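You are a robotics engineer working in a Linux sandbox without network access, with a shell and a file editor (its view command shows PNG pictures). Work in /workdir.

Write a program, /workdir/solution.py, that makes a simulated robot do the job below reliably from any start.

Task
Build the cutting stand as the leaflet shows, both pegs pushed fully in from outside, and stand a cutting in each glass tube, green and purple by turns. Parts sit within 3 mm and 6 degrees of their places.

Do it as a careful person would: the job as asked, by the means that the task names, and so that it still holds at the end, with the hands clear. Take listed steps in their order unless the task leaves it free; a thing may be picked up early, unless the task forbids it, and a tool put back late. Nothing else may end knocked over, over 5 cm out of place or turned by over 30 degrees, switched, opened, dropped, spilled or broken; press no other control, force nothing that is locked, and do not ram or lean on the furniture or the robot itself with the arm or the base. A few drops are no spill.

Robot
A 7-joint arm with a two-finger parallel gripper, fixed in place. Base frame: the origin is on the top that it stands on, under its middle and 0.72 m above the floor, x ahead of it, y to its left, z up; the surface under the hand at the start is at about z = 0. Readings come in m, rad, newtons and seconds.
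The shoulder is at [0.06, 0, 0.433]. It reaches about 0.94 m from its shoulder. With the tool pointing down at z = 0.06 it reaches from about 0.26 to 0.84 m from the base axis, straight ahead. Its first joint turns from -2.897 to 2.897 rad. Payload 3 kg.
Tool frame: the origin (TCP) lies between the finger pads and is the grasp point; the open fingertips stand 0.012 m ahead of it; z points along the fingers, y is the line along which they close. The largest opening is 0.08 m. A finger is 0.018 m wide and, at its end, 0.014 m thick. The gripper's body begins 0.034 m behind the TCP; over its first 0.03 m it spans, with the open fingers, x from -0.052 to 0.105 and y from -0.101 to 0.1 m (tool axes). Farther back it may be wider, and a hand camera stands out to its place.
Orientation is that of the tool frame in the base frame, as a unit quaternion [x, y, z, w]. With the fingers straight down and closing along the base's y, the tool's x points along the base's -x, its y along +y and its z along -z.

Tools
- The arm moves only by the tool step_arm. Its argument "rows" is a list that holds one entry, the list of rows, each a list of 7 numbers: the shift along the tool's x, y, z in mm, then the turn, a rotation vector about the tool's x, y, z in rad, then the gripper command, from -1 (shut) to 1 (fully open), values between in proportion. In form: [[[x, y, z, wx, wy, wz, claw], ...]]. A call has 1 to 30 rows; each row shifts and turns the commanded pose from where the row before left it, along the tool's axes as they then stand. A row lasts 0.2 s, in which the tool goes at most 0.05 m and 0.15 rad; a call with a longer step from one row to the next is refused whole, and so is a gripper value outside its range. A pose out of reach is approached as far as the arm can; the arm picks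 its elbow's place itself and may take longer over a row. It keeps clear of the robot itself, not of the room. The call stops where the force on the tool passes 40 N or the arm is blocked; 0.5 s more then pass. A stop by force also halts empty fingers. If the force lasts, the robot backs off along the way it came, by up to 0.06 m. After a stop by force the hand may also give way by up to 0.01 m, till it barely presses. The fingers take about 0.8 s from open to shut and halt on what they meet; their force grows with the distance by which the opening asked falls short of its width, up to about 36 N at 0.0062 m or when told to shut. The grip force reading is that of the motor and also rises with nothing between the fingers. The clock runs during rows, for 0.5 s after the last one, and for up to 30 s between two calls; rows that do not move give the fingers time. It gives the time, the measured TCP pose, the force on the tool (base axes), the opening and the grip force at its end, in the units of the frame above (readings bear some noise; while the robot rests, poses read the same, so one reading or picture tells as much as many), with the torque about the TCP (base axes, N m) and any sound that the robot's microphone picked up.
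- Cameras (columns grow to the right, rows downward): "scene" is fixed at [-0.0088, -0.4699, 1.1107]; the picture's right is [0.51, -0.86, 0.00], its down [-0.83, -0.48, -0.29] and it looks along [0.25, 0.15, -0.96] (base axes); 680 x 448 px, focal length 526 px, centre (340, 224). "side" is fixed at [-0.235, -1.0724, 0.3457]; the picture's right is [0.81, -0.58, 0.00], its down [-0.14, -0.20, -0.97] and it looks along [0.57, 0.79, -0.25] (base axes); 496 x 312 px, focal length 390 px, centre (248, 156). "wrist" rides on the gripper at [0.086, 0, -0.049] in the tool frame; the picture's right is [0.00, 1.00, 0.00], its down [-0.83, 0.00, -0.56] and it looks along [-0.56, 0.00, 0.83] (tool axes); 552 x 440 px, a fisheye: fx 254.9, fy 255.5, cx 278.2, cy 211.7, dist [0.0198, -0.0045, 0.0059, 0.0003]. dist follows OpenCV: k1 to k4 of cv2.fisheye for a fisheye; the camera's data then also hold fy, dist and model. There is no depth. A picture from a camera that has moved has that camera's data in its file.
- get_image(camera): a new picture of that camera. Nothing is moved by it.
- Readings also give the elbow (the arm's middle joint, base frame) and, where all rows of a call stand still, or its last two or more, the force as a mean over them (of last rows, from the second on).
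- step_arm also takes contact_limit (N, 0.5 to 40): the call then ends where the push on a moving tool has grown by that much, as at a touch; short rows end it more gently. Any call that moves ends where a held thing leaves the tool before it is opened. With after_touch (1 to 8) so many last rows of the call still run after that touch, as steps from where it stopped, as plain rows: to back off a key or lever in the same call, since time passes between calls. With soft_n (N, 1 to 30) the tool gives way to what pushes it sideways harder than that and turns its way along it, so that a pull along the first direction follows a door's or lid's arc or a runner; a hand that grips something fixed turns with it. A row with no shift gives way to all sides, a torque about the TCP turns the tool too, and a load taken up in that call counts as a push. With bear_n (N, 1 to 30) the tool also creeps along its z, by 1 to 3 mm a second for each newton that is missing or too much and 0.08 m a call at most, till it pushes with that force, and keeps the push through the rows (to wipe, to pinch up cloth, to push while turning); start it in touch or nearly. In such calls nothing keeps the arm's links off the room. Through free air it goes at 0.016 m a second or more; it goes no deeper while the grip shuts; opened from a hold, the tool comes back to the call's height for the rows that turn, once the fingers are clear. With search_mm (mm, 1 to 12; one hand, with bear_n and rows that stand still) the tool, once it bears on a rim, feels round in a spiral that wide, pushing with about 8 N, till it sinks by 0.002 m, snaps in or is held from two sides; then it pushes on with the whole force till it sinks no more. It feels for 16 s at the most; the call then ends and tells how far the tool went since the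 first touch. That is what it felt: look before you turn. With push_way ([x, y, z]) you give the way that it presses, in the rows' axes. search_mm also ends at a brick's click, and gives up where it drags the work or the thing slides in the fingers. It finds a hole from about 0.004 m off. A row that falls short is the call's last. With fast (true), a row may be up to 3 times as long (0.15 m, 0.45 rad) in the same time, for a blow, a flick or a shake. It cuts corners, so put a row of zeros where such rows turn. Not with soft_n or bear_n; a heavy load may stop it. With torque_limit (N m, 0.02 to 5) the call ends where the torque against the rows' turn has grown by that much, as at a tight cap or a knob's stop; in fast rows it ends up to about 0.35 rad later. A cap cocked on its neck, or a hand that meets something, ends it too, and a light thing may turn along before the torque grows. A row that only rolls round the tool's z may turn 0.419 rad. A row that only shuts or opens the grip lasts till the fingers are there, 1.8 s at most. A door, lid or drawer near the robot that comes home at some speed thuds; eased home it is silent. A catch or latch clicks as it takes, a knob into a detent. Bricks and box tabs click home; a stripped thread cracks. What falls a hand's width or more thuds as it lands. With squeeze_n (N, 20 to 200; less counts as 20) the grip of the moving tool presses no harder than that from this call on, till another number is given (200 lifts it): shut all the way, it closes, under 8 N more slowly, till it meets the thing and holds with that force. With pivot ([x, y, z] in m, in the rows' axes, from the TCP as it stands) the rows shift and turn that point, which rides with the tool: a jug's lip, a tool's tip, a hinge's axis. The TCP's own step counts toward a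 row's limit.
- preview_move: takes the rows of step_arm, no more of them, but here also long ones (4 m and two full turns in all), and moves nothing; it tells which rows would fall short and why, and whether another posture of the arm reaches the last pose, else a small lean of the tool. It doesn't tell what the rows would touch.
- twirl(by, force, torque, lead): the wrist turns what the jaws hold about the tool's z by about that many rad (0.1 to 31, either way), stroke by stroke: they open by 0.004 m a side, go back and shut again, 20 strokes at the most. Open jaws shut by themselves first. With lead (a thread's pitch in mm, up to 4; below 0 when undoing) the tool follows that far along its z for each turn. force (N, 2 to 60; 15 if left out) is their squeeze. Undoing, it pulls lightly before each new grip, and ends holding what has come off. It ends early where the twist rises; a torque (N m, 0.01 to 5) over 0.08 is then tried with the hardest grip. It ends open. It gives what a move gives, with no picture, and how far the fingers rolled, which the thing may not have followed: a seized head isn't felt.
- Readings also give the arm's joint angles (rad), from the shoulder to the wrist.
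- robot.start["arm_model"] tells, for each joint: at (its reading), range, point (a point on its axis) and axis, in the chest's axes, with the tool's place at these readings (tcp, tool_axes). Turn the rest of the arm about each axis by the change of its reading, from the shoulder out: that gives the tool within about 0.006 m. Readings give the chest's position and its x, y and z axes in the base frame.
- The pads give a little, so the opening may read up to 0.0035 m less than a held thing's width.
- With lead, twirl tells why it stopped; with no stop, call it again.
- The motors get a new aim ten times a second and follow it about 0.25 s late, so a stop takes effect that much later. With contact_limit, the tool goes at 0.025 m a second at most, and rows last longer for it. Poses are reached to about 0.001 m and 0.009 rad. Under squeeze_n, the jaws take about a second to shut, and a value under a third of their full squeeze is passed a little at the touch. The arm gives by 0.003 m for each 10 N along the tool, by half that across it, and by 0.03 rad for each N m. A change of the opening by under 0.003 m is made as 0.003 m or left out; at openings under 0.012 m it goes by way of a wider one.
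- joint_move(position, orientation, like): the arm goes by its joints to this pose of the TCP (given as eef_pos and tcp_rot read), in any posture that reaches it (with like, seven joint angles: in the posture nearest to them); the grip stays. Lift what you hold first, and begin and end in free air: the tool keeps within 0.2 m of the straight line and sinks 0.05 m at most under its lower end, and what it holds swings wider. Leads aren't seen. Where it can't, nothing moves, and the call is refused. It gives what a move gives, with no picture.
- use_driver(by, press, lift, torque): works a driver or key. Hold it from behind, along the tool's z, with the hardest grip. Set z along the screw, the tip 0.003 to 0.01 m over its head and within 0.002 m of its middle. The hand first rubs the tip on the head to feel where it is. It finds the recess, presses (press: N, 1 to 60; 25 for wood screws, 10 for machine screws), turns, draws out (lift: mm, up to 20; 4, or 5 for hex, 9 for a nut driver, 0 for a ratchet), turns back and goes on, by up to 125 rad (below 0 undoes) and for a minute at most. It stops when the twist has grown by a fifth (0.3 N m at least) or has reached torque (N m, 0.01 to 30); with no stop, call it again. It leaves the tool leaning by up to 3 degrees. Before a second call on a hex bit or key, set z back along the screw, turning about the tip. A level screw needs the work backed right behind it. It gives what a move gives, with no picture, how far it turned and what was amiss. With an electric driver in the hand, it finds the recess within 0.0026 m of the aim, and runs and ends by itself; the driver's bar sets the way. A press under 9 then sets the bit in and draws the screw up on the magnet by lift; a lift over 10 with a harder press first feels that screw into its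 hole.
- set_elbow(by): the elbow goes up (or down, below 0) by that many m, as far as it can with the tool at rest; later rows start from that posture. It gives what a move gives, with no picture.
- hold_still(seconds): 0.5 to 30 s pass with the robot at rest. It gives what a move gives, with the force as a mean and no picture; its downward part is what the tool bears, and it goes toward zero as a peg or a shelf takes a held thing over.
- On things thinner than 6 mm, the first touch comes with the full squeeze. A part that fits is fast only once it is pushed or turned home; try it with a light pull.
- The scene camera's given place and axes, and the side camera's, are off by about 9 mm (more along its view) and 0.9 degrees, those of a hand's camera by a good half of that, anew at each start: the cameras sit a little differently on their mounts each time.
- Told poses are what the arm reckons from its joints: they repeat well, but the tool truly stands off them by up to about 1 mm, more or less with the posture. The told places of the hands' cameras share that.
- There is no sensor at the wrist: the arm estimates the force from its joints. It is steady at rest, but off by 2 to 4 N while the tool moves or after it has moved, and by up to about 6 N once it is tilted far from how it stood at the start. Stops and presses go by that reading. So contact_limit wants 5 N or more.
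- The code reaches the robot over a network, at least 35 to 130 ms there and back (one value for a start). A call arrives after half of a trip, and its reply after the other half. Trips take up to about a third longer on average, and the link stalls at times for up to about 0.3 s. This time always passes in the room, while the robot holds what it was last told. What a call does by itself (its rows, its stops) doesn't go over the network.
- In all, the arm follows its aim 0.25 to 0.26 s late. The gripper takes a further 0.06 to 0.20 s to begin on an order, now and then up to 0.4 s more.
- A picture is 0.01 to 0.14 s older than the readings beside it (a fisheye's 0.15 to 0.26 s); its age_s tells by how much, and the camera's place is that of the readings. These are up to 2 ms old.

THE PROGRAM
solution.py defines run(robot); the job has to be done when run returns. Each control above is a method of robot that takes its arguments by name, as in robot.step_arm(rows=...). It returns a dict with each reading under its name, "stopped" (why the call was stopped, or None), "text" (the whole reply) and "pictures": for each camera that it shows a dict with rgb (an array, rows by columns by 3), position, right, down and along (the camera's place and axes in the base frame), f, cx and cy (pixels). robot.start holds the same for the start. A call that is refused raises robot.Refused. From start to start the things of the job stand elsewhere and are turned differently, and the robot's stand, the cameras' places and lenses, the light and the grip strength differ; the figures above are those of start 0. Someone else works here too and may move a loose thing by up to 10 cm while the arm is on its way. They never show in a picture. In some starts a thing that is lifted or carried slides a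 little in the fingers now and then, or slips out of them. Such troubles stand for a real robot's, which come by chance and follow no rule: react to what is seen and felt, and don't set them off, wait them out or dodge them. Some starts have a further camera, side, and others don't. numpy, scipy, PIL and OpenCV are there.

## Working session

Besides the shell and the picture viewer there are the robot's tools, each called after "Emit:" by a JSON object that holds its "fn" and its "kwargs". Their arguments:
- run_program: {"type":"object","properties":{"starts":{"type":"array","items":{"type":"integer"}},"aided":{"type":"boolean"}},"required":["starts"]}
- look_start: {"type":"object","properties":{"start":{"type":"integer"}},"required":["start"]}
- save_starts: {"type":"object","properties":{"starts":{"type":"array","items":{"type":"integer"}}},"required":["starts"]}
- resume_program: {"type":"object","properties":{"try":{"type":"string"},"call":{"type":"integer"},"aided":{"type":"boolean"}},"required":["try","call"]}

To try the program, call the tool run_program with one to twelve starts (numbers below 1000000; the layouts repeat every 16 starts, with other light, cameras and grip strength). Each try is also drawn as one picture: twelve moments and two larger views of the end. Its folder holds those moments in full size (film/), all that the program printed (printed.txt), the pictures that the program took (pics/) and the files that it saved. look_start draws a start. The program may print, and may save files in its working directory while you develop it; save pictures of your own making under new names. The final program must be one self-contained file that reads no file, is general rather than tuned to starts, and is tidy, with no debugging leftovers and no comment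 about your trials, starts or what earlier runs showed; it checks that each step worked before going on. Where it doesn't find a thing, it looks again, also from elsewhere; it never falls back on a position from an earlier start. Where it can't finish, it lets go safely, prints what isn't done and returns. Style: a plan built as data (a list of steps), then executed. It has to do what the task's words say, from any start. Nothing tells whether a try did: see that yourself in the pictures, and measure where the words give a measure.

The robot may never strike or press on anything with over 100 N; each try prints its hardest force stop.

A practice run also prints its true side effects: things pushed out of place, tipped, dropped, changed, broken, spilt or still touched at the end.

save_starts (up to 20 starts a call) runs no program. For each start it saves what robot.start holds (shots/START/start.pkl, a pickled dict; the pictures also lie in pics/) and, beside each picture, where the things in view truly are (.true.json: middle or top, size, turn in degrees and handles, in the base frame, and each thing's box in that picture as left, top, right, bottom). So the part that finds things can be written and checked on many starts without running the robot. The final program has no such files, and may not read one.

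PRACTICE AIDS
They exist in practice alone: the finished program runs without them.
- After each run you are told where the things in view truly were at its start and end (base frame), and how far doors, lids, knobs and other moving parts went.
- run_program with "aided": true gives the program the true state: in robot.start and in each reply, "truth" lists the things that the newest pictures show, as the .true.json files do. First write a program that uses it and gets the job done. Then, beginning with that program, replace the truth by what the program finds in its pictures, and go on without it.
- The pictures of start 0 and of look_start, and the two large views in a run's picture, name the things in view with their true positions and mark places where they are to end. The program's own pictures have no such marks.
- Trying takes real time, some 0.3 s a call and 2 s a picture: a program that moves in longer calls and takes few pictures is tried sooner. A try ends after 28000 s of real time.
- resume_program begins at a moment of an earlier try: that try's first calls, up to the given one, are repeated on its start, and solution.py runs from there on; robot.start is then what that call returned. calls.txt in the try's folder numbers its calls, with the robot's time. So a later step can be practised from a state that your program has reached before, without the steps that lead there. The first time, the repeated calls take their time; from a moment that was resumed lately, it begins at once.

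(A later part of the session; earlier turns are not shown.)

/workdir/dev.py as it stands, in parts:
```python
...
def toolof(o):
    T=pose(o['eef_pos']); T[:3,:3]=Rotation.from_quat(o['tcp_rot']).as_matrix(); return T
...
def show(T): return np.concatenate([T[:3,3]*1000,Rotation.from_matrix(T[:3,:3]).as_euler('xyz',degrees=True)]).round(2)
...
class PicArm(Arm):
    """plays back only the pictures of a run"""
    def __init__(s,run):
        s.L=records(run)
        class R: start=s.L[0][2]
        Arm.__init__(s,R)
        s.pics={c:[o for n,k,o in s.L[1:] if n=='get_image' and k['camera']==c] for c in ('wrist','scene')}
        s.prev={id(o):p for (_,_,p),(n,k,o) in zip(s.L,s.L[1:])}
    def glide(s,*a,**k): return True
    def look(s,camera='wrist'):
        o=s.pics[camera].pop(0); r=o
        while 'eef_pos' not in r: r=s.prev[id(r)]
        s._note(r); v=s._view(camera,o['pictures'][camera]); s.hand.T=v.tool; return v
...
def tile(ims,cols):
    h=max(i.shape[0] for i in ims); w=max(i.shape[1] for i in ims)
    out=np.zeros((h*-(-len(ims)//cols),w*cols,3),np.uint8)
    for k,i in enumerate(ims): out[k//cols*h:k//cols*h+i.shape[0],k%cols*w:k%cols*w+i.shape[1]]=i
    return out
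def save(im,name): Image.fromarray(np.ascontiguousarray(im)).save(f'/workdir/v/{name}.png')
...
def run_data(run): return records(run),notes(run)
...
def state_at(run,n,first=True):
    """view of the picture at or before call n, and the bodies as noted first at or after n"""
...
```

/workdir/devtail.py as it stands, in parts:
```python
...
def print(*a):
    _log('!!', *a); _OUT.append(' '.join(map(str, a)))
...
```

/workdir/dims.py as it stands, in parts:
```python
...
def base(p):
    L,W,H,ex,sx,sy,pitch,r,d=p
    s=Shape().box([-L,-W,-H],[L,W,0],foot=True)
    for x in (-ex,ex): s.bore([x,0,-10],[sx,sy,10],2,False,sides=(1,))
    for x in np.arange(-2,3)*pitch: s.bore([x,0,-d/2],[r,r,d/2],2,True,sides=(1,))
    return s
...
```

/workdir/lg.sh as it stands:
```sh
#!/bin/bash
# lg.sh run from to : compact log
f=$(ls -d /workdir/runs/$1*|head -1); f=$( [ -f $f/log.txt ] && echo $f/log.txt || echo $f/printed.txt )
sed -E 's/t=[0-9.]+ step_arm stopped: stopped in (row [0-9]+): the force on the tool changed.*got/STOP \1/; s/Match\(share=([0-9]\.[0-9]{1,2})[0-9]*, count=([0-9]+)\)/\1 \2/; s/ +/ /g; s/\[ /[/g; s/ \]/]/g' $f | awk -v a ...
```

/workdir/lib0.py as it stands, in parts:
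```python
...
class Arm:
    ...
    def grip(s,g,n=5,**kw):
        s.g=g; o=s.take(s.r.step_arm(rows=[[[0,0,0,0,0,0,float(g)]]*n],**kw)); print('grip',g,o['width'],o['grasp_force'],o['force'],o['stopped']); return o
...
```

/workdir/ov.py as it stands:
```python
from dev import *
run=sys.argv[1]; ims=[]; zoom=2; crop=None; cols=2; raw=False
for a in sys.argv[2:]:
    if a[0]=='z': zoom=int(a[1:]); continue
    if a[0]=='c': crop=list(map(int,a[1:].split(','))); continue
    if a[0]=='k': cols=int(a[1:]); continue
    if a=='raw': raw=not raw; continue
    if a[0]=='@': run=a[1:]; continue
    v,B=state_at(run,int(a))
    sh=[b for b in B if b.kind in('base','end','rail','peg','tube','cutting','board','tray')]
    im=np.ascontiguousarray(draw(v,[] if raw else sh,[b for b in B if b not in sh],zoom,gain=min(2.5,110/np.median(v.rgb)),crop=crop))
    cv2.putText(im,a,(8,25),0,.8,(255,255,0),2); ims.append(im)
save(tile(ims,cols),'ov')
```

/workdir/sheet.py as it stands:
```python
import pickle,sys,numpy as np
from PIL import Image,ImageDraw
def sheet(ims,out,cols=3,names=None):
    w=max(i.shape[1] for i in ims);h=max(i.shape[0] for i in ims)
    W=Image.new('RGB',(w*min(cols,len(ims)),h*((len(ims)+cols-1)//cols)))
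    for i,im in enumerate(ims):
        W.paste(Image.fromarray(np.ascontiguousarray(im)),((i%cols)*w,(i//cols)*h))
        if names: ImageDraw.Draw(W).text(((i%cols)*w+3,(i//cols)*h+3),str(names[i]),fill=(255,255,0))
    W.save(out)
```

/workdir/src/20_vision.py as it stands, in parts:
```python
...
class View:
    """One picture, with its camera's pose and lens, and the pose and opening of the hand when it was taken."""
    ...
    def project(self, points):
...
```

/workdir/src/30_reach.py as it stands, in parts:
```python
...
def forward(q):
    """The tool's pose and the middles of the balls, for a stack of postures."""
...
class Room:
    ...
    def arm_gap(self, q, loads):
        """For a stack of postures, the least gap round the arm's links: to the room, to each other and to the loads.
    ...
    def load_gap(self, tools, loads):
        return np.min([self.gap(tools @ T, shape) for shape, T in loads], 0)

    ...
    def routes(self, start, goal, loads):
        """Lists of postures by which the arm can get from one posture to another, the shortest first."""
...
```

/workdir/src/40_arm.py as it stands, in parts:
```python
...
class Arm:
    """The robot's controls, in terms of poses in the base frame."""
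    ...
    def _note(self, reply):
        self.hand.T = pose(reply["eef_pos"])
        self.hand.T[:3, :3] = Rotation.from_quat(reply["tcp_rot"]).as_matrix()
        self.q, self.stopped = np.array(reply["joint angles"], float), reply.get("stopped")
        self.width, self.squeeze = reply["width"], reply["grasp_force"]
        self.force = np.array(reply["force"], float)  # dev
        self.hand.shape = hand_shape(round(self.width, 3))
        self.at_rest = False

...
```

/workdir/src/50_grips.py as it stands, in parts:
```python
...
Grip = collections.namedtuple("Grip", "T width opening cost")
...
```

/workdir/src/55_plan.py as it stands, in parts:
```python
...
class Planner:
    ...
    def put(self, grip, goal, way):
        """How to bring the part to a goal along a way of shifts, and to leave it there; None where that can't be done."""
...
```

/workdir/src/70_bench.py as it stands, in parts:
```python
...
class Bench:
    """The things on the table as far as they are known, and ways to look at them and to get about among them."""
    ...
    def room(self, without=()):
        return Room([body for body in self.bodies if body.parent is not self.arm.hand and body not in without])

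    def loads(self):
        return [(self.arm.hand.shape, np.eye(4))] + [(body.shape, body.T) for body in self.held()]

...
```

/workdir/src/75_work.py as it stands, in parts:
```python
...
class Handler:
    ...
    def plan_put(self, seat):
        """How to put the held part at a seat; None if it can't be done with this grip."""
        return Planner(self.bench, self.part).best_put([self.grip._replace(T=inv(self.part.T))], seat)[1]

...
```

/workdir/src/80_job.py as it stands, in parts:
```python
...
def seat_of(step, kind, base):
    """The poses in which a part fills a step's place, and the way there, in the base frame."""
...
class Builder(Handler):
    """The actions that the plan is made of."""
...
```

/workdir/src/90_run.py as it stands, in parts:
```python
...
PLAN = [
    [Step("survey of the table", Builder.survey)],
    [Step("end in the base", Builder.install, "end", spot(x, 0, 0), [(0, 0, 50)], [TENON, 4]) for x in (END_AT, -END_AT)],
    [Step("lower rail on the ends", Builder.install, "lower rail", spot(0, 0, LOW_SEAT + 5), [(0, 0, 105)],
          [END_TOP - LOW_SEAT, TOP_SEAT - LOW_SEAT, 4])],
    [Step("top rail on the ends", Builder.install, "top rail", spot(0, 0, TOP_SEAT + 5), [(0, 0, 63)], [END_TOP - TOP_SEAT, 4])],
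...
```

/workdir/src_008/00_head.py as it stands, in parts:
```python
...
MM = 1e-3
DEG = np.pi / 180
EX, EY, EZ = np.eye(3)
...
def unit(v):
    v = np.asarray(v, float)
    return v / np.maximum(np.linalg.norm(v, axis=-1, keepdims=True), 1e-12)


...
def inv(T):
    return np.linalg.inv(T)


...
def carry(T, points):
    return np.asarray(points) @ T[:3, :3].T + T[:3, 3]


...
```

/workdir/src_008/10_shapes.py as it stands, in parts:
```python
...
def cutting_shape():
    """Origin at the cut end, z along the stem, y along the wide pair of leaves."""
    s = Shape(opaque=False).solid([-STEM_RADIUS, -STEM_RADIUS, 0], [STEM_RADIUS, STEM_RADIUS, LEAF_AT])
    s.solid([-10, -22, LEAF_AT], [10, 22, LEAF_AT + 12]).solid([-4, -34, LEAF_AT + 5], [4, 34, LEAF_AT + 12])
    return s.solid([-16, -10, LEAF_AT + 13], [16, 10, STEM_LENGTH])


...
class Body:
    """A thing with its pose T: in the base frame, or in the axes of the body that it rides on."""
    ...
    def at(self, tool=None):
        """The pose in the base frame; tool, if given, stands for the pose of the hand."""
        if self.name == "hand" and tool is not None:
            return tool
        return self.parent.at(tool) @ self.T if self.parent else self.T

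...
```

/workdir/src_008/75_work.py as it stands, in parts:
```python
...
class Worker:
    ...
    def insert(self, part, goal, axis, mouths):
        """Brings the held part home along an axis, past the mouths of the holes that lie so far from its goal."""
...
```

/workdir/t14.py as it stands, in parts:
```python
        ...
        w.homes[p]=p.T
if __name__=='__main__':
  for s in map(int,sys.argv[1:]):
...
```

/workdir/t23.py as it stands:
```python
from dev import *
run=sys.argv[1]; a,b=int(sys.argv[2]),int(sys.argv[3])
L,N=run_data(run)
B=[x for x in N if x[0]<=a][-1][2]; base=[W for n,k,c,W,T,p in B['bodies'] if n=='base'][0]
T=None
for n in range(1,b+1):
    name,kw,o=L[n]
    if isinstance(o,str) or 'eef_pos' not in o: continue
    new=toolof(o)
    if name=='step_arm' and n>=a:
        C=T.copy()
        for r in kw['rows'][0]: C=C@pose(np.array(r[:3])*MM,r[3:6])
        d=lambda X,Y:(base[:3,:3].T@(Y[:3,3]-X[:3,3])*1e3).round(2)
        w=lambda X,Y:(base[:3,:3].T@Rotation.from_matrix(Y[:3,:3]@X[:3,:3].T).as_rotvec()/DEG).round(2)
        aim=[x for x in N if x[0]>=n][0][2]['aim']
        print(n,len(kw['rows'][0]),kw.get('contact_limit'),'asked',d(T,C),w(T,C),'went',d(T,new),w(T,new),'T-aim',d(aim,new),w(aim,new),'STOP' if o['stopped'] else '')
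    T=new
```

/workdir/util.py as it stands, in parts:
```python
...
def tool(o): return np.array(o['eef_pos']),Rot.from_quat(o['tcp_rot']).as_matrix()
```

```bash
cd /workdir && python ov.py 013_start4 c130,60,430,400 z2 k3 295 300 306 raw 295 300 306 && python t23.py 013_start4 286 323
```

```text
286 3 None asked [0. 0. 0.] [0. 0. 0.] went [ 0.1  -0.02  0.  ] [-0.   -0.   -0.06] T-aim [-0.2   0.24 -0.32] [-0.02  0.2  -0.06] 
287 7 10 asked [ 0.18  0.12 48.  ] [ 0. -0. -0.] went [ 0.29 -0.04 48.2 ] [0.   0.   0.06] T-aim [234.03 -59.95 -68.22] [  0.46   0.1  170.35] 
288 11 10 asked [  0.38   0.25 100.  ] [ 0. -0. -0.] went [-0.45  0.4  99.8 ] [-0.   -0.   -0.06] T-aim [233.57 -59.55  31.58] [  0.46   0.1  170.3 ] 
291 1 None asked [0. 0. 0.] [0. 0. 0.] went [0.12 0.08 0.3 ] [0. 0. 0.] T-aim [0.55 0.02 0.1 ] [-0.3  -0.08 -0.16] 
293 3 10 asked [ 0.76 -0.61 -1.6 ] [1.93 2.61 0.05] went [ 0.34 -0.37 -1.4 ] [ 2.38  2.76 -0.01] T-aim [ 0.12  0.32 21.3 ] [ 0.15  0.07 -0.23] 
294 4 10 asked [ -0.01  -0.   -21.  ] [ 0. -0.  0.] went [ -0.    -0.05 -20.8 ] [0. 0. 0.] T-aim [0.11 0.27 0.5 ] [ 0.15  0.07 -0.23] 
296 4 7 asked [ -0.14  -0.25 -10.38] [-0.01  0.04 -0.06] went [ -0.22  -0.7  -11.2 ] [-0.16 -0.2   0.  ] T-aim [ 0.02 -0.15 -0.32] [ 0.   -0.17 -0.17] 
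298 5 10 asked [ -1.1    0.48 -31.73] [ 0.01 -0.07  0.01] went [ 1.05 -0.38 -0.7 ] [-0.15  0.06  0.  ] T-aim [ 1.11 -0.54 -0.12] [-0.15 -0.11 -0.16] STOP
299 1 None asked [0. 0. 0.] [0. 0. 0.] went [-0.72  0.53  0.1 ] [0. 0. 0.] T-aim [ 0.39 -0.02 -0.02] [-0.15 -0.11 -0.16] 
301 5 10 asked [ -1.37   1.45 -30.62] [-0.32 -0.01  0.19] went [ 0.34 -0.36 -0.3 ] [0. 0. 0.] T-aim [ 0.75 -0.39 -0.02] [-0.15 -0.11 -0.16] STOP
302 1 None asked [0. 0. 0.] [0. 0. 0.] went [-0.62  0.51  0.2 ] [0. 0. 0.] T-aim [0.12 0.12 0.17] [-0.15 -0.11 -0.16] 
304 5 10 asked [ -3.44   2.2  -30.32] [-1.97 -2.61  0.04] went [ 1.03 -1.09  0.  ] [-0.32 -0.4   0.  ] T-aim [ 1.16 -0.97  0.18] [-0.47 -0.52 -0.16] STOP
305 1 None asked [0. 0. 0.] [0. 0. 0.] went [-0.9   0.66  0.1 ] [-0.47 -0.35  0.  ] T-aim [ 0.25 -0.31  0.28] [-0.93 -0.86 -0.16] 
307 6 7 asked [ -2.01   0.53 -40.81] [-1.71 -2.62 -0.  ] went [ 0.41  0.03 -0.5 ] [ 0.05 -0.1  -0.  ] T-aim [ 0.74 -0.32  0.67] [-0.84 -0.89 -0.16] STOP
308 1 None asked [0. 0. 0.] [0. 0. 0.] went [-0.36  0.26  0.2 ] [-0.1  -0.05  0.  ] T-aim [ 0.38 -0.05  0.87] [-0.94 -0.94 -0.16] 
310 5 10 asked [ -3.22   1.73 -29.57] [-1.9  -2.66  0.09] went [ 0.23 -0.45 -0.4 ] [-0.22 -0.61  0.09] T-aim [ 0.68 -0.54  1.06] [-1.12 -1.5  -0.07] STOP
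311 1 None asked [0. 0. 0.] [0. 0. 0.] went [-0.02 -0.1  -0.1 ] [ 0.1   0.05 -0.  ] T-aim [ 0.67 -0.64  0.96] [-1.02 -1.45 -0.07] 
313 5 10 asked [ -1.72   0.79 -29.05] [-1.68 -2.52 -0.05] went [ 0.1   0.59 -0.  ] [-0.48 -0.6   0.  ] T-aim [0. 0. 0.] [0. 0. 0.] STOP
314 1 None asked [0. 0. 0.] [0. 0. 0.] went [-0.07  0.21  0.1 ] [-0.47 -0.35  0.  ] T-aim [-0.07  0.21  0.1 ] [-0.47 -0.35  0.  ] 
316 5 10 asked [ -2.31   1.02 -29.98] [-0.13 -0.33  0.01] went [ -2.85   0.51 -30.7 ] [ 0.05 -0.1   0.  ] T-aim [-0.42 -0.54 -0.65] [-0.29 -0.12 -0.01] 
318 4 7 asked [ -2.52   0.83 -10.5 ] [-1.26 -1.66  0.04] went [-2.86  1.07 -9.3 ] [-1.29 -2.38  0.07] T-aim [-0.74 -0.34  0.55] [-0.33 -0.84  0.02] 
320 4 10 asked [  0.03   0.04 -22.15] [ 0.    0.08 -0.03] went [ 1.13  0.11 -1.5 ] [-0.05  0.1  -0.  ] T-aim [ 0.41 -0.24 -0.06] [-0.38 -0.74  0.02] STOP
321 1 None asked [0. 0. 0.] [0. 0. 0.] went [-0.48 -0.43  0.2 ] [ 0.15 -0.05  0.  ] T-aim [-0.07 -0.67  0.14] [-0.23 -0.79  0.03] 
323 4 10 asked [  0.09   0.23 -21.45] [ 0.    0.05 -0.03] went [ 0.64  0.8  -0.4 ] [-0.1  -0.05 -0.  ] T-aim [0.58 0.13 0.04] [-0.33 -0.84  0.03] STOP
```

View /workdir/v/ov.png

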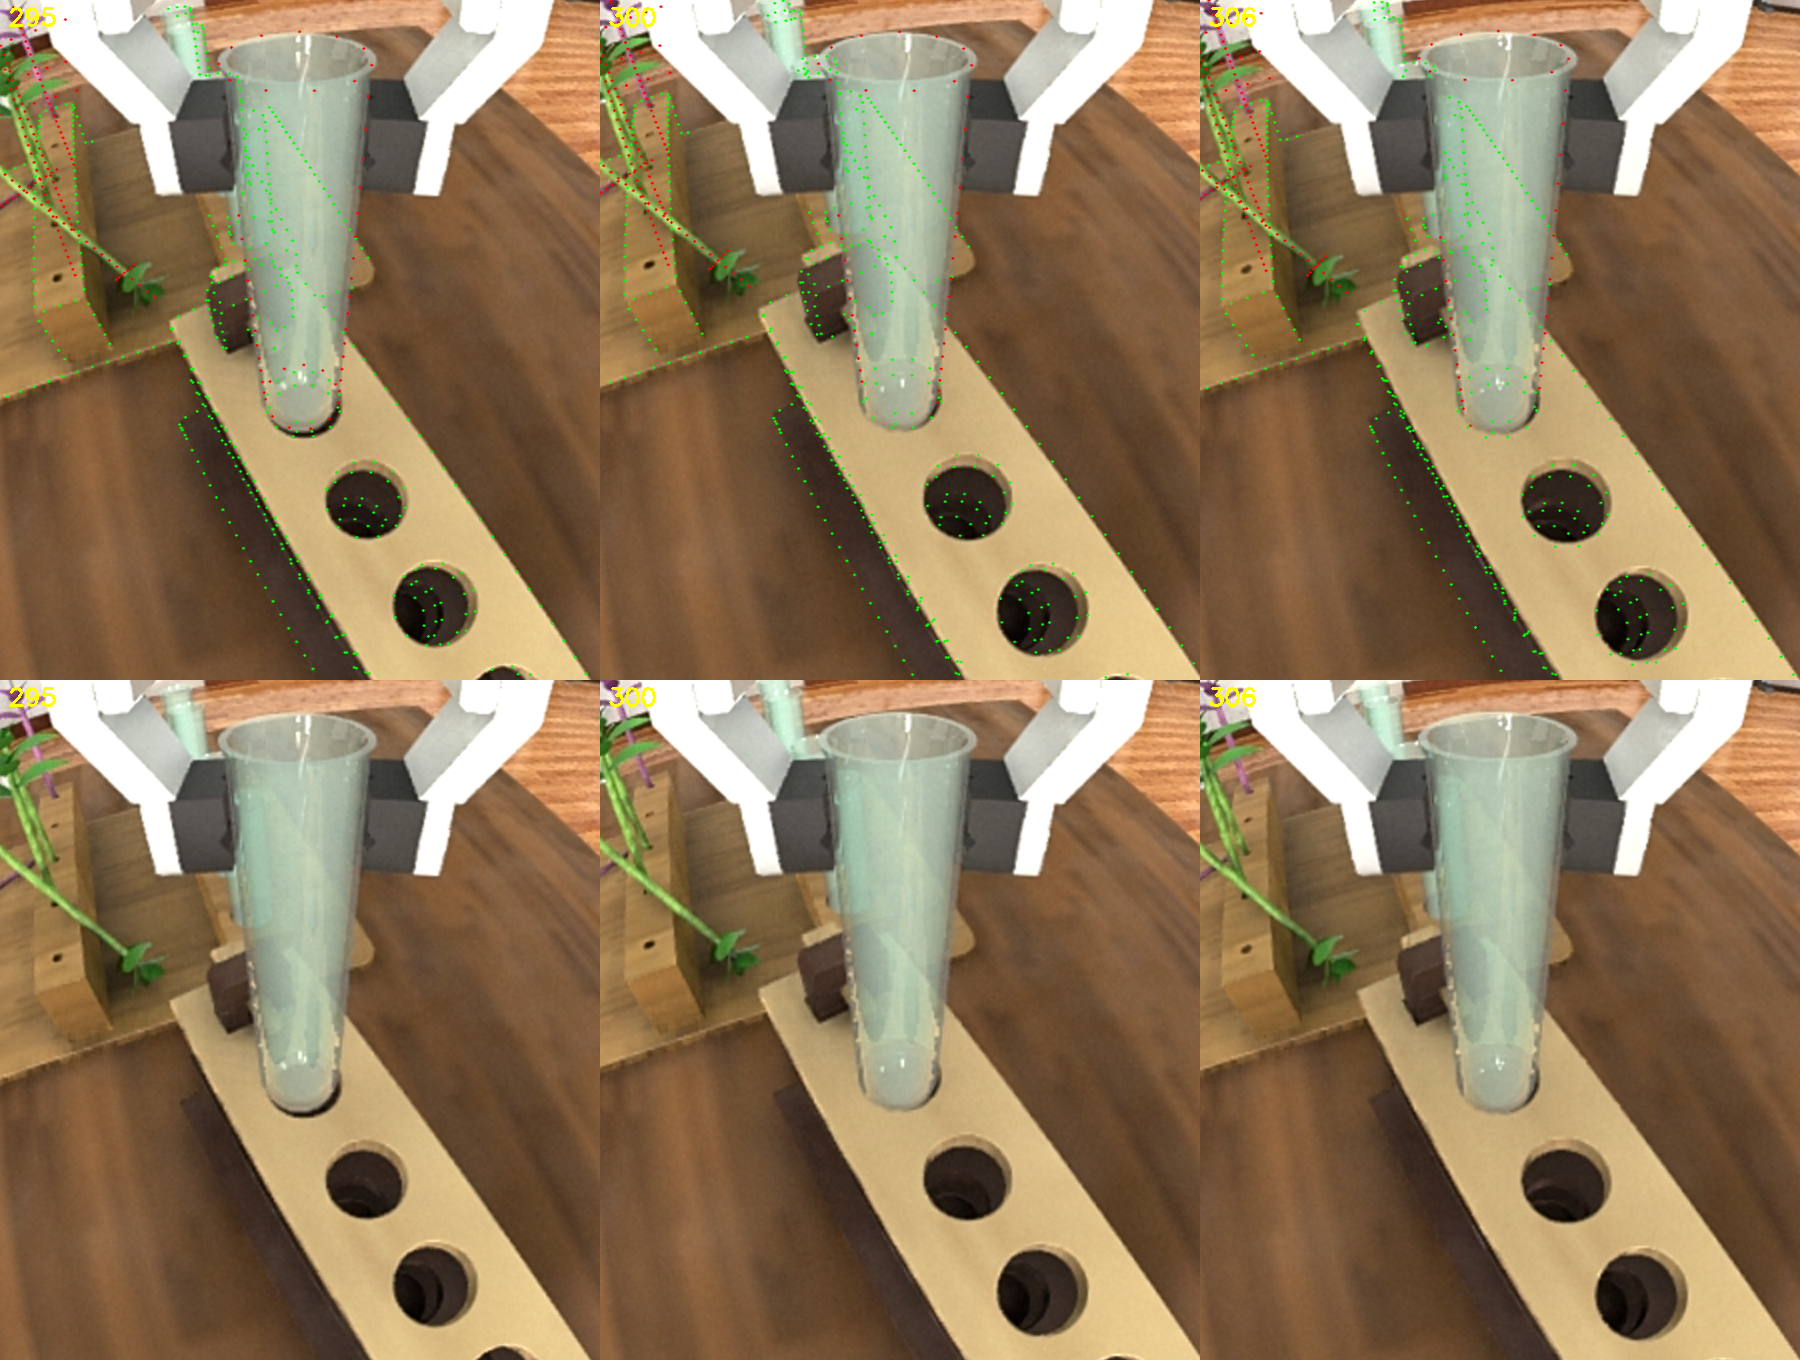

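```bash
cd /workdir && ls runs/013_start4/film | head -20; python -c "
from PIL import Image
import glob
for f in sorted(glob.glob('runs/013_start4/film/*')): print(f, Image.open(f).size)
"; ./lg.sh 013_start4 460 800 | grep -E "===|take|sight|REF|:|recogn" | cut -c1-170 | head -60
```

```text
00_0s.png
01_48s.png
02_82s.png
03_117s.png
04_168s.png
05_239s.png
06_333s.png
07_459s.png
08_632s.png
09_743s.png
10_869s.png
11_969s.png
runs/013_start4/film/00_0s.png (640, 400)
runs/013_start4/film/01_48s.png (640, 400)
runs/013_start4/film/02_82s.png (640, 400)
runs/013_start4/film/03_117s.png (640, 400)
runs/013_start4/film/04_168s.png (640, 400)
runs/013_start4/film/05_239s.png (640, 400)
runs/013_start4/film/06_333s.png (640, 400)
runs/013_start4/film/07_459s.png (640, 400)
runs/013_start4/film/08_632s.png (640, 400)
runs/013_start4/film/09_743s.png (640, 400)
runs/013_start4/film/10_869s.png (640, 400)
runs/013_start4/film/11_969s.png (640, 400)
[474] sight tube 0.69 20 [-0.51 -0.24 -1.27 -0.17 -0.05 -0.]
[474] === step tube 2 in the stand t 617.1 cpu 103
[474] take tube True 0.0 [0. 0. 102. -180. 0. -135.]
[477] recognise tube 0.76 37 [-0.02 0.08 0.88 -0.18 -0.05 -0.]
[502] sight tube 0.62 21 [0.01 -0.06 0.01 0.09 0.06 0.]
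[502] === step tube 3 in the stand t 660.0 cpu 108
[502] take tube True 0.0 [0. 0. 102. 180. 0. -90.]
[505] recognise tube 0.82 32 [-0.14 -0.3 0.22 0.19 -0.24 -0.]
[562] sight tube 0.67 20 [0.08 -0.2 -0.1 0.24 0.06 0.]
[562] === step tube 4 in the stand t 729.4 cpu 119
[562] take tube True 0.5 [0. 0. 102. 180. 0. 180.]
[565] recognise tube 0.80 30 [-0.17 -0.15 -0.02 -0.2 -0.07 0.]
tube 4 in the stand: no free way for the arm
[574] === step tube 5 in the stand t 757.9 cpu 120
[767] sight tube 0.61 18 [-0.12 0.3 -0.06 -0.32 -0.14 0.]
[767] === step tube 4 in the stand t 930.1 cpu 158
[767] take tube True 1.5 [0. 0. 102. -180. 30. -165.]
[770] recognise tube 0.68 33 [-1.01 -0.17 0.84 -0.05 0.02 -0.]
tube 4 in the stand: no free way for the arm
[780] === step tube 4 in the stand t 960.7 cpu 160
tube 4 in the stand: no free way for the arm
[783] === step tube 4 in the stand t 966.9 cpu 160
tube 4 in the stand: no free way for the arm
[784] === step tube 4 in the stand t 967.9 cpu 160
tube 4 in the stand: no free way for the arm
Not done: tube 4 in the stand; green cutting in tube 1; purple cutting in tube 2; green cutting in tube 3; purple cutting in tube 4; green cutting in tube 5
```

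```bash
cd /workdir && python ov.py 013_start4 raw z2 k2 284 477 565 770; ./lg.sh 013_start4 562 575 | cut -c1-250;  ./lg.sh 013_start4 767 790 | cut -c1-250; grep -n "" runs/013_start4/calls.txt | sed -n '563,575p' | cut -c1-260
```

```text
[562] stand 0.72 319 False [328.47 356.11 22.09 0.15 -0.04 100.46] lean -0.0
[562] sight tube 0.67 20 [0.08 -0.2 -0.1 0.24 0.06 0.]
[562] === step tube 4 in the stand t 729.4 cpu 119
[562] take tube True 0.5 [0. 0. 102. 180. 0. 180.]
[565] recognise tube 0.80 30 [-0.17 -0.15 -0.02 -0.2 -0.07 0.]
[567] width 0.0239 squeeze 24.6 off [0.48 0.06 -0.42 0.1 0.13 0.07]
tube 4 in the stand: no free way for the arm
[574] === step tube 5 in the stand t 757.9 cpu 120
[767] stand 0.76 241 True [328.18 357.33 22.12 0.4 -0.12 100.46] lean -0.0
[767] sight tube 0.61 18 [-0.12 0.3 -0.06 -0.32 -0.14 0.]
[767] === step tube 4 in the stand t 930.1 cpu 158
[767] take tube True 1.5 [0. 0. 102. -180. 30. -165.]
[770] recognise tube 0.68 33 [-1.01 -0.17 0.84 -0.05 0.02 -0.]
[772] width 0.0251 squeeze 25.3 off [0.1 0.21 0.29 0.06 0.08 -0.05]
tube 4 in the stand: no free way for the arm
[780] === step tube 4 in the stand t 960.7 cpu 160
tube 4 in the stand: no free way for the arm
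[783] === step tube 4 in the stand t 966.9 cpu 160
tube 4 in the stand: no free way for the arm
[784] === step tube 4 in the stand t 967.9 cpu 160
tube 4 in the stand: no free way for the arm
Not done: tube 4 in the stand; green cutting in tube 1; purple cutting in tube 2; green cutting in tube 3; purple cutting in tube 4; green cutting in tube 5
real 1664 cpu 161
563:563 733.8 s joint_move
564:564 734.6 s step_arm
565:565 734.7 s get_image
566:566 738.4 s step_arm
567:567 740.4 s step_arm
568:568 743.3 s step_arm
569:569 746.3 s step_arm
570:570 748.7 s step_arm
571:571 751.1 s step_arm
572:572 753.6 s step_arm
573:573 756.0 s step_arm
574:574 757.9 s step_arm
575:575 760.4 s joint_move
```

View /workdir/runs/013_start4/film/11_969s.png

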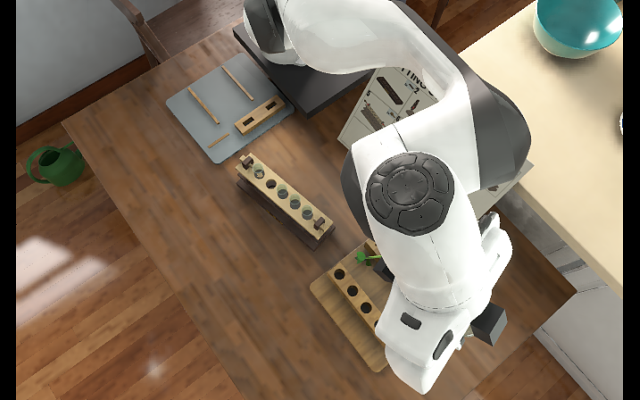

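```bash
cd /workdir && cat > t24.py <<'E'
from dev import *
def bench_at(run,n):
    L,N=run_data(run); st=[x for x in N if x[0]<=n][-1][2]
    m=n
    while isinstance(L[m][2],str) or 'eef_pos' not in L[m][2]: m-=1
    class R: start=dict(L[m][2]); 
    R.start['pictures']=L[0][2]['pictures']
    arm=Arm(R); arm.first={c:View(p,arm.mounts[c],toolof(L[0][2]),.08) for c,p in L[0][2]['pictures'].items()}
    bench=Bench(arm); w=Builder(bench)
    for k,T in st['mounts'].items(): arm.mounts[k].T=T
    pool=[bench.board,bench.tray,bench.base,bench.leaflet,bench.counter]+bench.parts+bench.bodies
    by={'hand':arm.hand,'board':bench.board,'tray':bench.tray,'base':bench.base,None:None}
    every=[]; bench.bodies=[]
    for (name,kind,col,W,T,par),known in zip(st['bodies'],st['known']):
        c=[b for b in pool if b.name==name]
        if c: b=c[0]; pool.remove(b)
        else: b=Body(name,cutting_shape(),kind=kind,colour=col); bench.parts.append(b)
        b.T,b.parent=T,by[par]; every.append(b)
        if known: bench.bodies.append(b)
        if par=='hand': w.part=b
    arm.opening=st['opening']; w.anchor=st['anchor']; w.way_out=st['way_out']
    if st['grip']: w.grip=Grip(*st['grip'])
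    for k,T in st['homes']: w.homes[every[k]]=T
    return w
if __name__=='__main__':
    w=bench_at('013_start4',574); b=w.bench; L,_=run_data('013_start4')
    for n in range(568,575): print(n,show(toolof(L[n][2])),np.array(L[n][2]['joint angles']),L[n][2]['stopped'])
    q=np.array(L[569][2]['joint angles']); room=b.room(); loads=b.loads()
    print(show(forward(q)[0]), room.arm_gap(q[None],loads), room.load_gap(forward(q[None])[0],loads))
    step=PLAN[5][3]; put=w.plan_put(seat_of(step,'tube',b.base.T)); print(put.q, show(forward(put.q)[0]))
    print(room.arm_gap(put.q[None],loads), room.load_gap(forward(put.q[None])[0],loads))
    print(list(itertools.islice(room.routes(q,put.q,loads),2)))
E
python t24.py
python - <<'E'
import sys; sys.path.insert(0,'/workdir')
import os; os.chdir('/workdir')
from dev import *
import glob
for f in sorted(glob.glob('runs/013_start4/pics/*'))[-8:]: print(f)
E
```

```text
568 [335.4  739.3  157.2  179.84  -0.32 -90.08] [ 1.208  1.197  0.014  0.86  -0.017  1.089 -0.349] None
569 [335.1  739.3  207.3  179.92  -0.4  -90.08] [ 1.204  1.103  0.019  0.904 -0.021  1.141 -0.346] None
570 [335.4  739.5  247.5  179.92  -0.4  -90.08] [ 1.203  1.049  0.024  0.899 -0.024  1.201 -0.346] None
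571 [ 335.7   739.7   287.8  -180.     -0.32  -90.08] [ 1.201  1.012  0.028  0.86  -0.026  1.274 -0.346] None
572 [336.   739.6  327.4  179.92  -0.41 -90.16] [ 1.199  0.998  0.031  0.785 -0.028  1.365 -0.346] None
573 [335.7  739.7  367.3  179.92  -0.41 -90.16] [ 1.201  1.025  0.035  0.634 -0.031  1.489 -0.347] None
574 [ 335.9   737.9   386.3  -180.     -0.32  -90.16] [ 1.204  1.049  0.03   0.543 -0.028  1.553 -0.349] None
[335.97 739.01 206.9  179.99  -0.38 -90.19] [0.03] [0.025]
[ 1.243  0.04  -0.384  2.664  0.032  0.443 -1.446] [336.59 316.34 226.48 179.9   -0.09 -49.61]
[0.03] [0.009]
[]
runs/013_start4/pics/815_wrist.json
runs/013_start4/pics/815_wrist.png
runs/013_start4/pics/817_wrist.json
runs/013_start4/pics/817_wrist.png
runs/013_start4/pics/820_wrist.json
runs/013_start4/pics/820_wrist.png
runs/013_start4/pics/823_wrist.json
runs/013_start4/pics/823_wrist.png
```

View /workdir/v/ov.png

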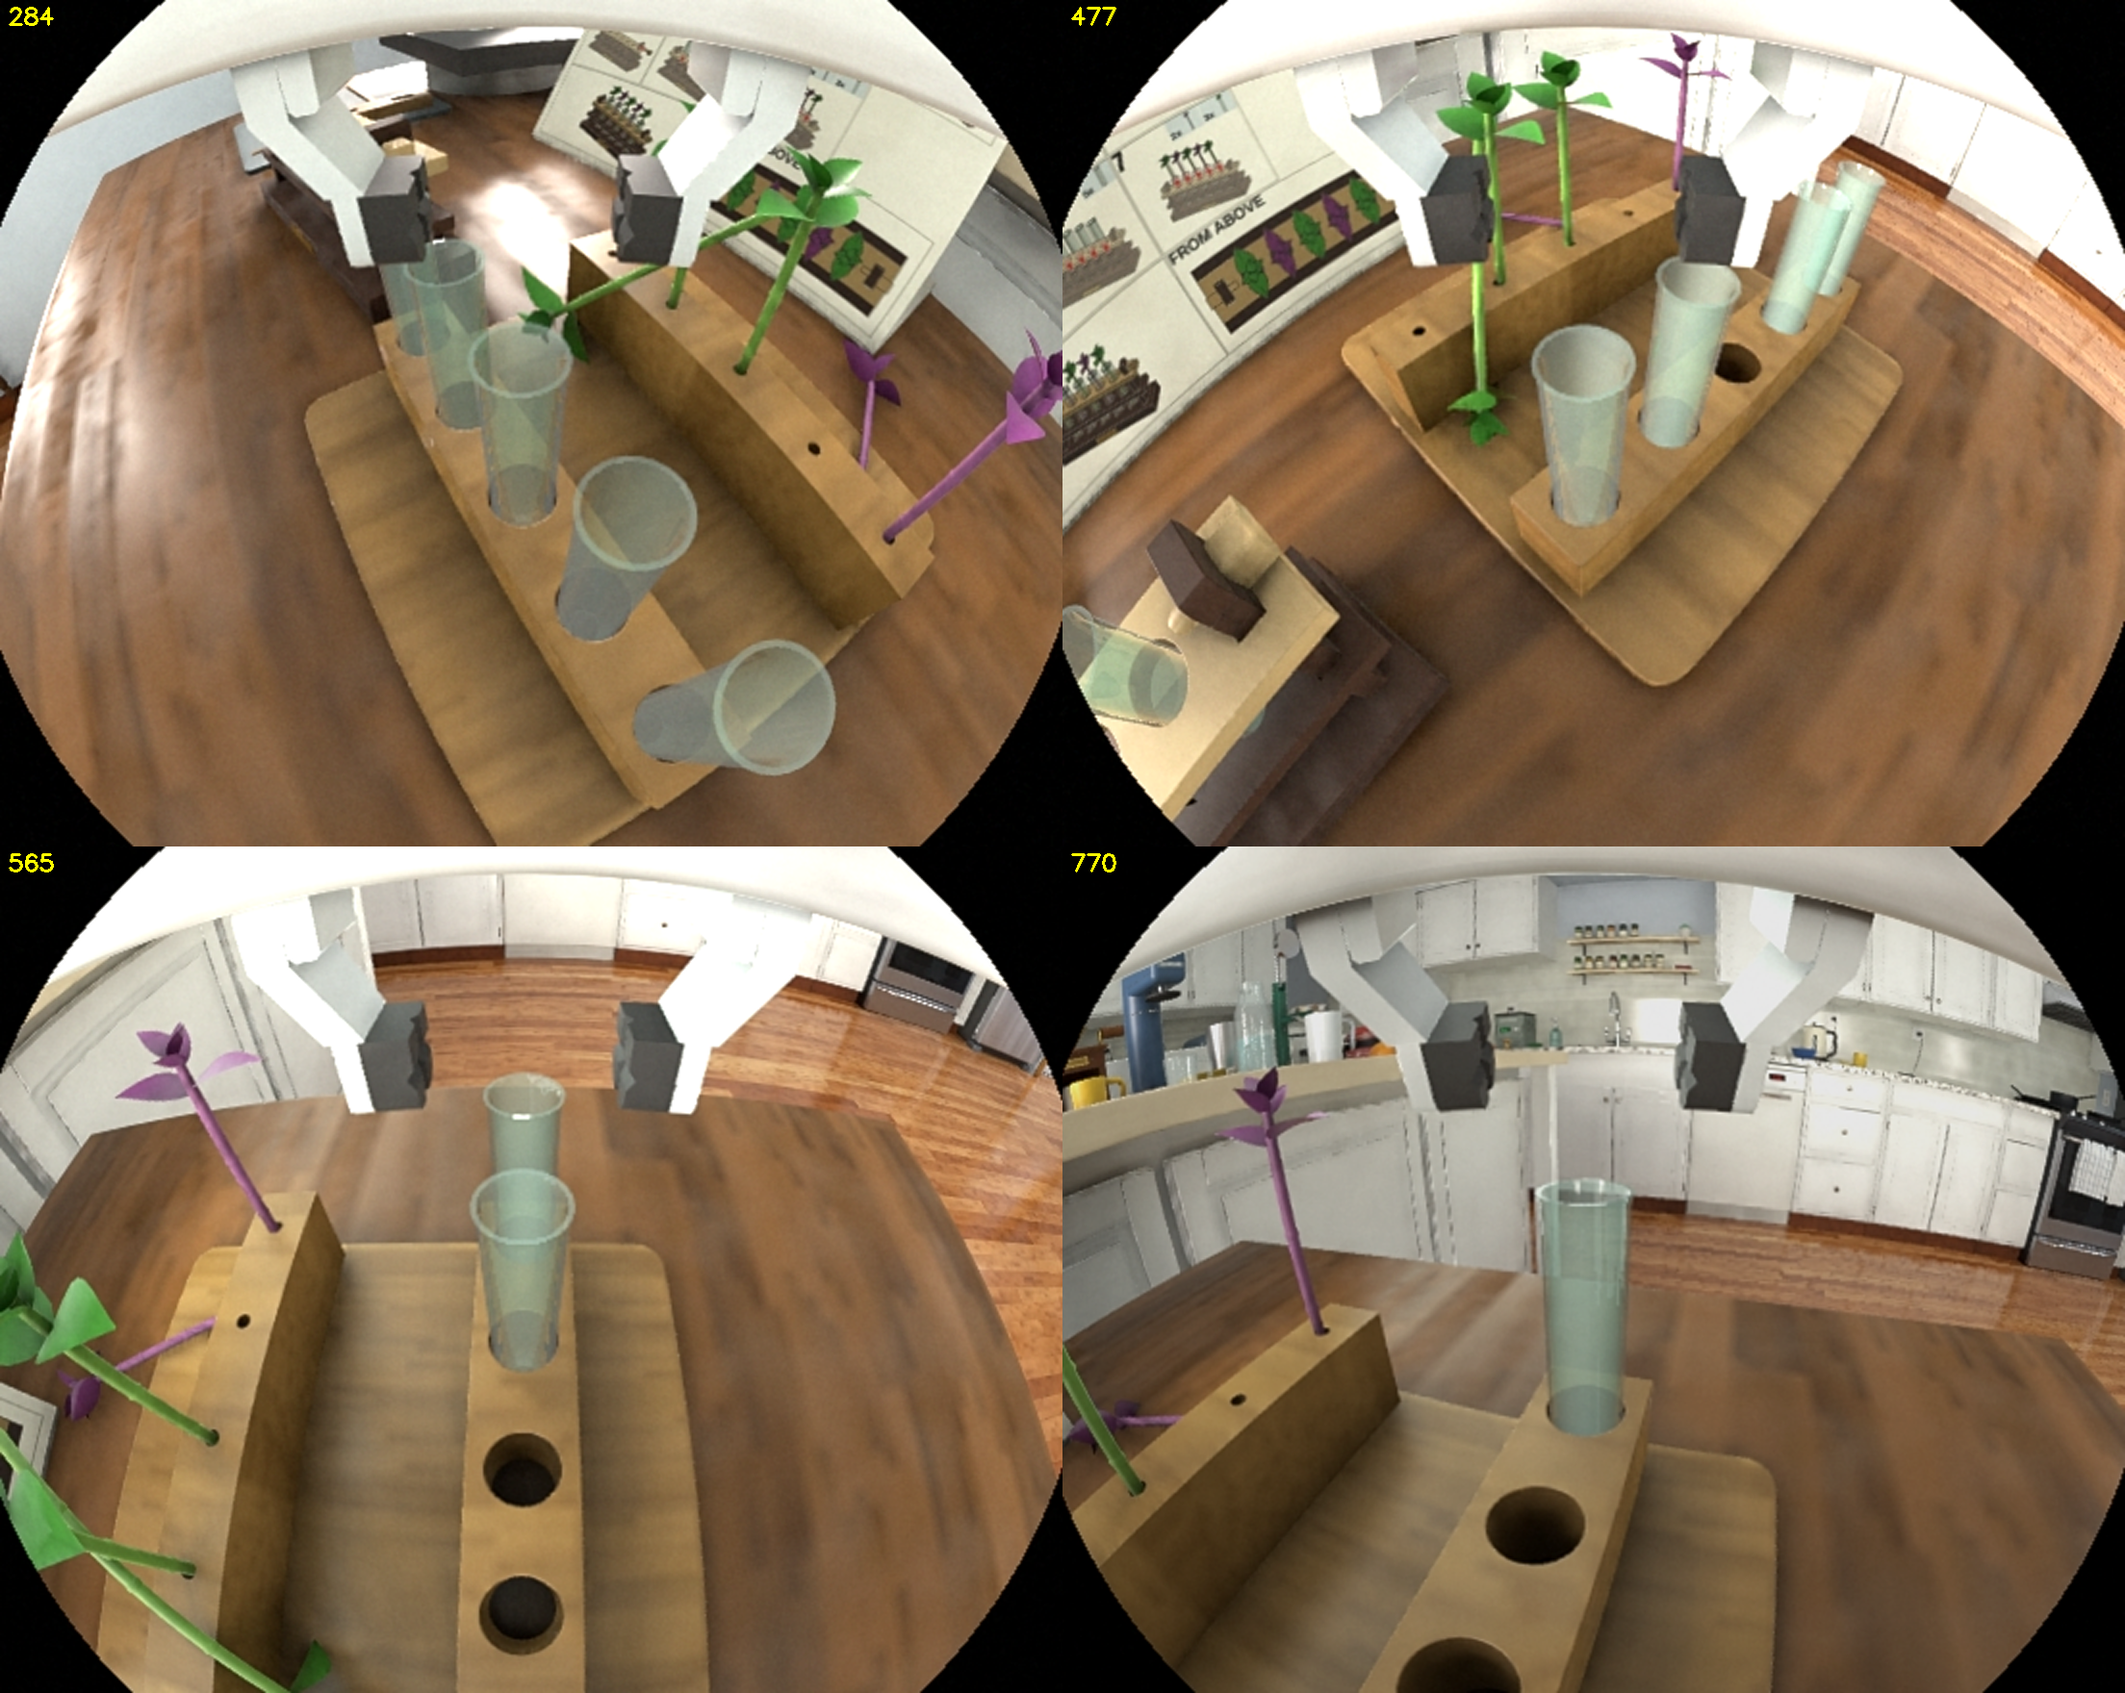

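```bash
cd /workdir && ./lg.sh 013_start4 474 767 | grep -E "===|held" | awk '/===/{print; c=0; next} c<2{print; c++}'; python - <<'E'
from dev import *
L,N=run_data('013_start4')
ims=[]
for n in (292,485,513,579):
    while L[n][0]!='get_image': n+=1
    v,B=state_at('013_start4',n)
    t=[b for b in B if b.par=='hand'][0]
    c=v.project(carry(t.at(),[0,0,.005])).astype(int)
    im=np.clip(v.rgb[c[1]-35:c[1]+35,c[0]-32:c[0]+32]*1.3,0,255).astype(np.uint8)[::-1,::-1]
    ims.append(cv2.resize(im,None,fx=5,fy=5,interpolation=cv2.INTER_CUBIC)); print(n)
save(tile(ims,4),'ov')
E
```

```text
[474] === step tube 2 in the stand t 617.1 cpu 103
[485] held 0.72 46 [-0.06 0.15 0.4 0.08 -0.12 -0.04]
[488] held 0.76 46 [-0.48 0.09 0.1 0.05 0.02 -0.04]
[502] === step tube 3 in the stand t 660.0 cpu 108
[513] held 0.73 49 [-1.11 -0.45 -0.11 -0.49 -1.62 0.09]
[516] held 0.68 49 [-1.12 -0.5 -0.11 -0.57 -1.6 0.09]
[562] === step tube 4 in the stand t 729.4 cpu 119
[574] === step tube 5 in the stand t 757.9 cpu 120
[578] held 0.55 42 [-0.66 0.12 0.19 -0. -0.13 -0.07]
[581] held 0.73 42 [-2.26 -0.46 -0.57 -0.84 -1.63 -0.07]
[767] === step tube 4 in the stand t 930.1 cpu 158
292
485
513
581
```

View /workdir/v/ov.png

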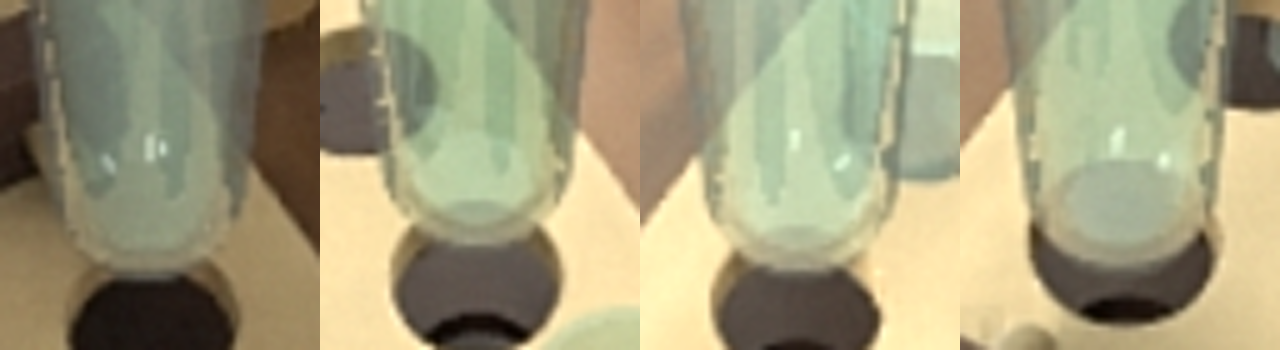

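```bash
cd /workdir && python - <<'E'
from dev import *
L,N=run_data('013_start4')
ims=[]
for n,g in ((292,288),(485,481),(513,509),(578,569)):
    v,B=state_at('013_start4',n)
    t=[b for b in B if b.par=='hand'][0]
    fitT=t.T.copy()
    st=[x for x in N if x[0]>=n][0][2]; grip=Grip(*st['grip'])
    print(n,show(fitT@grip.T), show(st['anchor']@grip.T))
    row=[]
    for T in (inv(grip.T),fitT):
        t.T=T; W=t.at()
        c=v.project(carry(v.tool@inv(grip.T),[0,0,.005])).astype(int); z=7
        im=np.clip(v.rgb[c[1]-30:c[1]+30,c[0]-28:c[0]+28]*1.3,0,255).astype(np.uint8)
        im=cv2.resize(im,None,fx=z,fy=z,interpolation=cv2.INTER_CUBIC)
        def dots(P,col):
            for u in (v.project(carry(W,P*MM))-(c-[28,30])+.5)*z-.5: cv2.circle(im,tuple(int(x) for x in u),1,col,-1)
        a=np.arange(0,360,10)*DEG
        dots(np.c_[12.4*np.cos(a),12.4*np.sin(a),0*a],(255,0,0))
        e=unit(carry(inv(W),v.eye)/MM-[0,0,12.4]); u=unit(np.cross(e,EZ)); w=np.cross(e,u)
        P=np.array([0,0,12.4])+12.4*(np.outer(np.cos(a),u)+np.outer(np.sin(a),w)); dots(P[P[:,2]<12.5],(0,0,255))
        row.append(im[::-1,::-1])
    ims.append(np.vstack(row))
save(tile(ims,4),'ov')
E
```

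```text
292 [ 2.    0.44 -1.56  0.47 -3.16 -0.07] [ 2.    0.44 -1.56  0.47 -3.16 -0.07]
485 [-0.06  0.15  0.4   0.08 -0.12 -0.04] [-0.39 -0.    0.31 -0.    0.01 -0.04]
513 [-1.11 -0.45 -0.11 -0.49 -1.62  0.09] [-1.11 -0.45 -0.11 -0.49 -1.62  0.09]
578 [-0.66  0.12  0.19 -0.   -0.13 -0.07] [-0.49  0.    0.42  0.   -0.2  -0.07]
```

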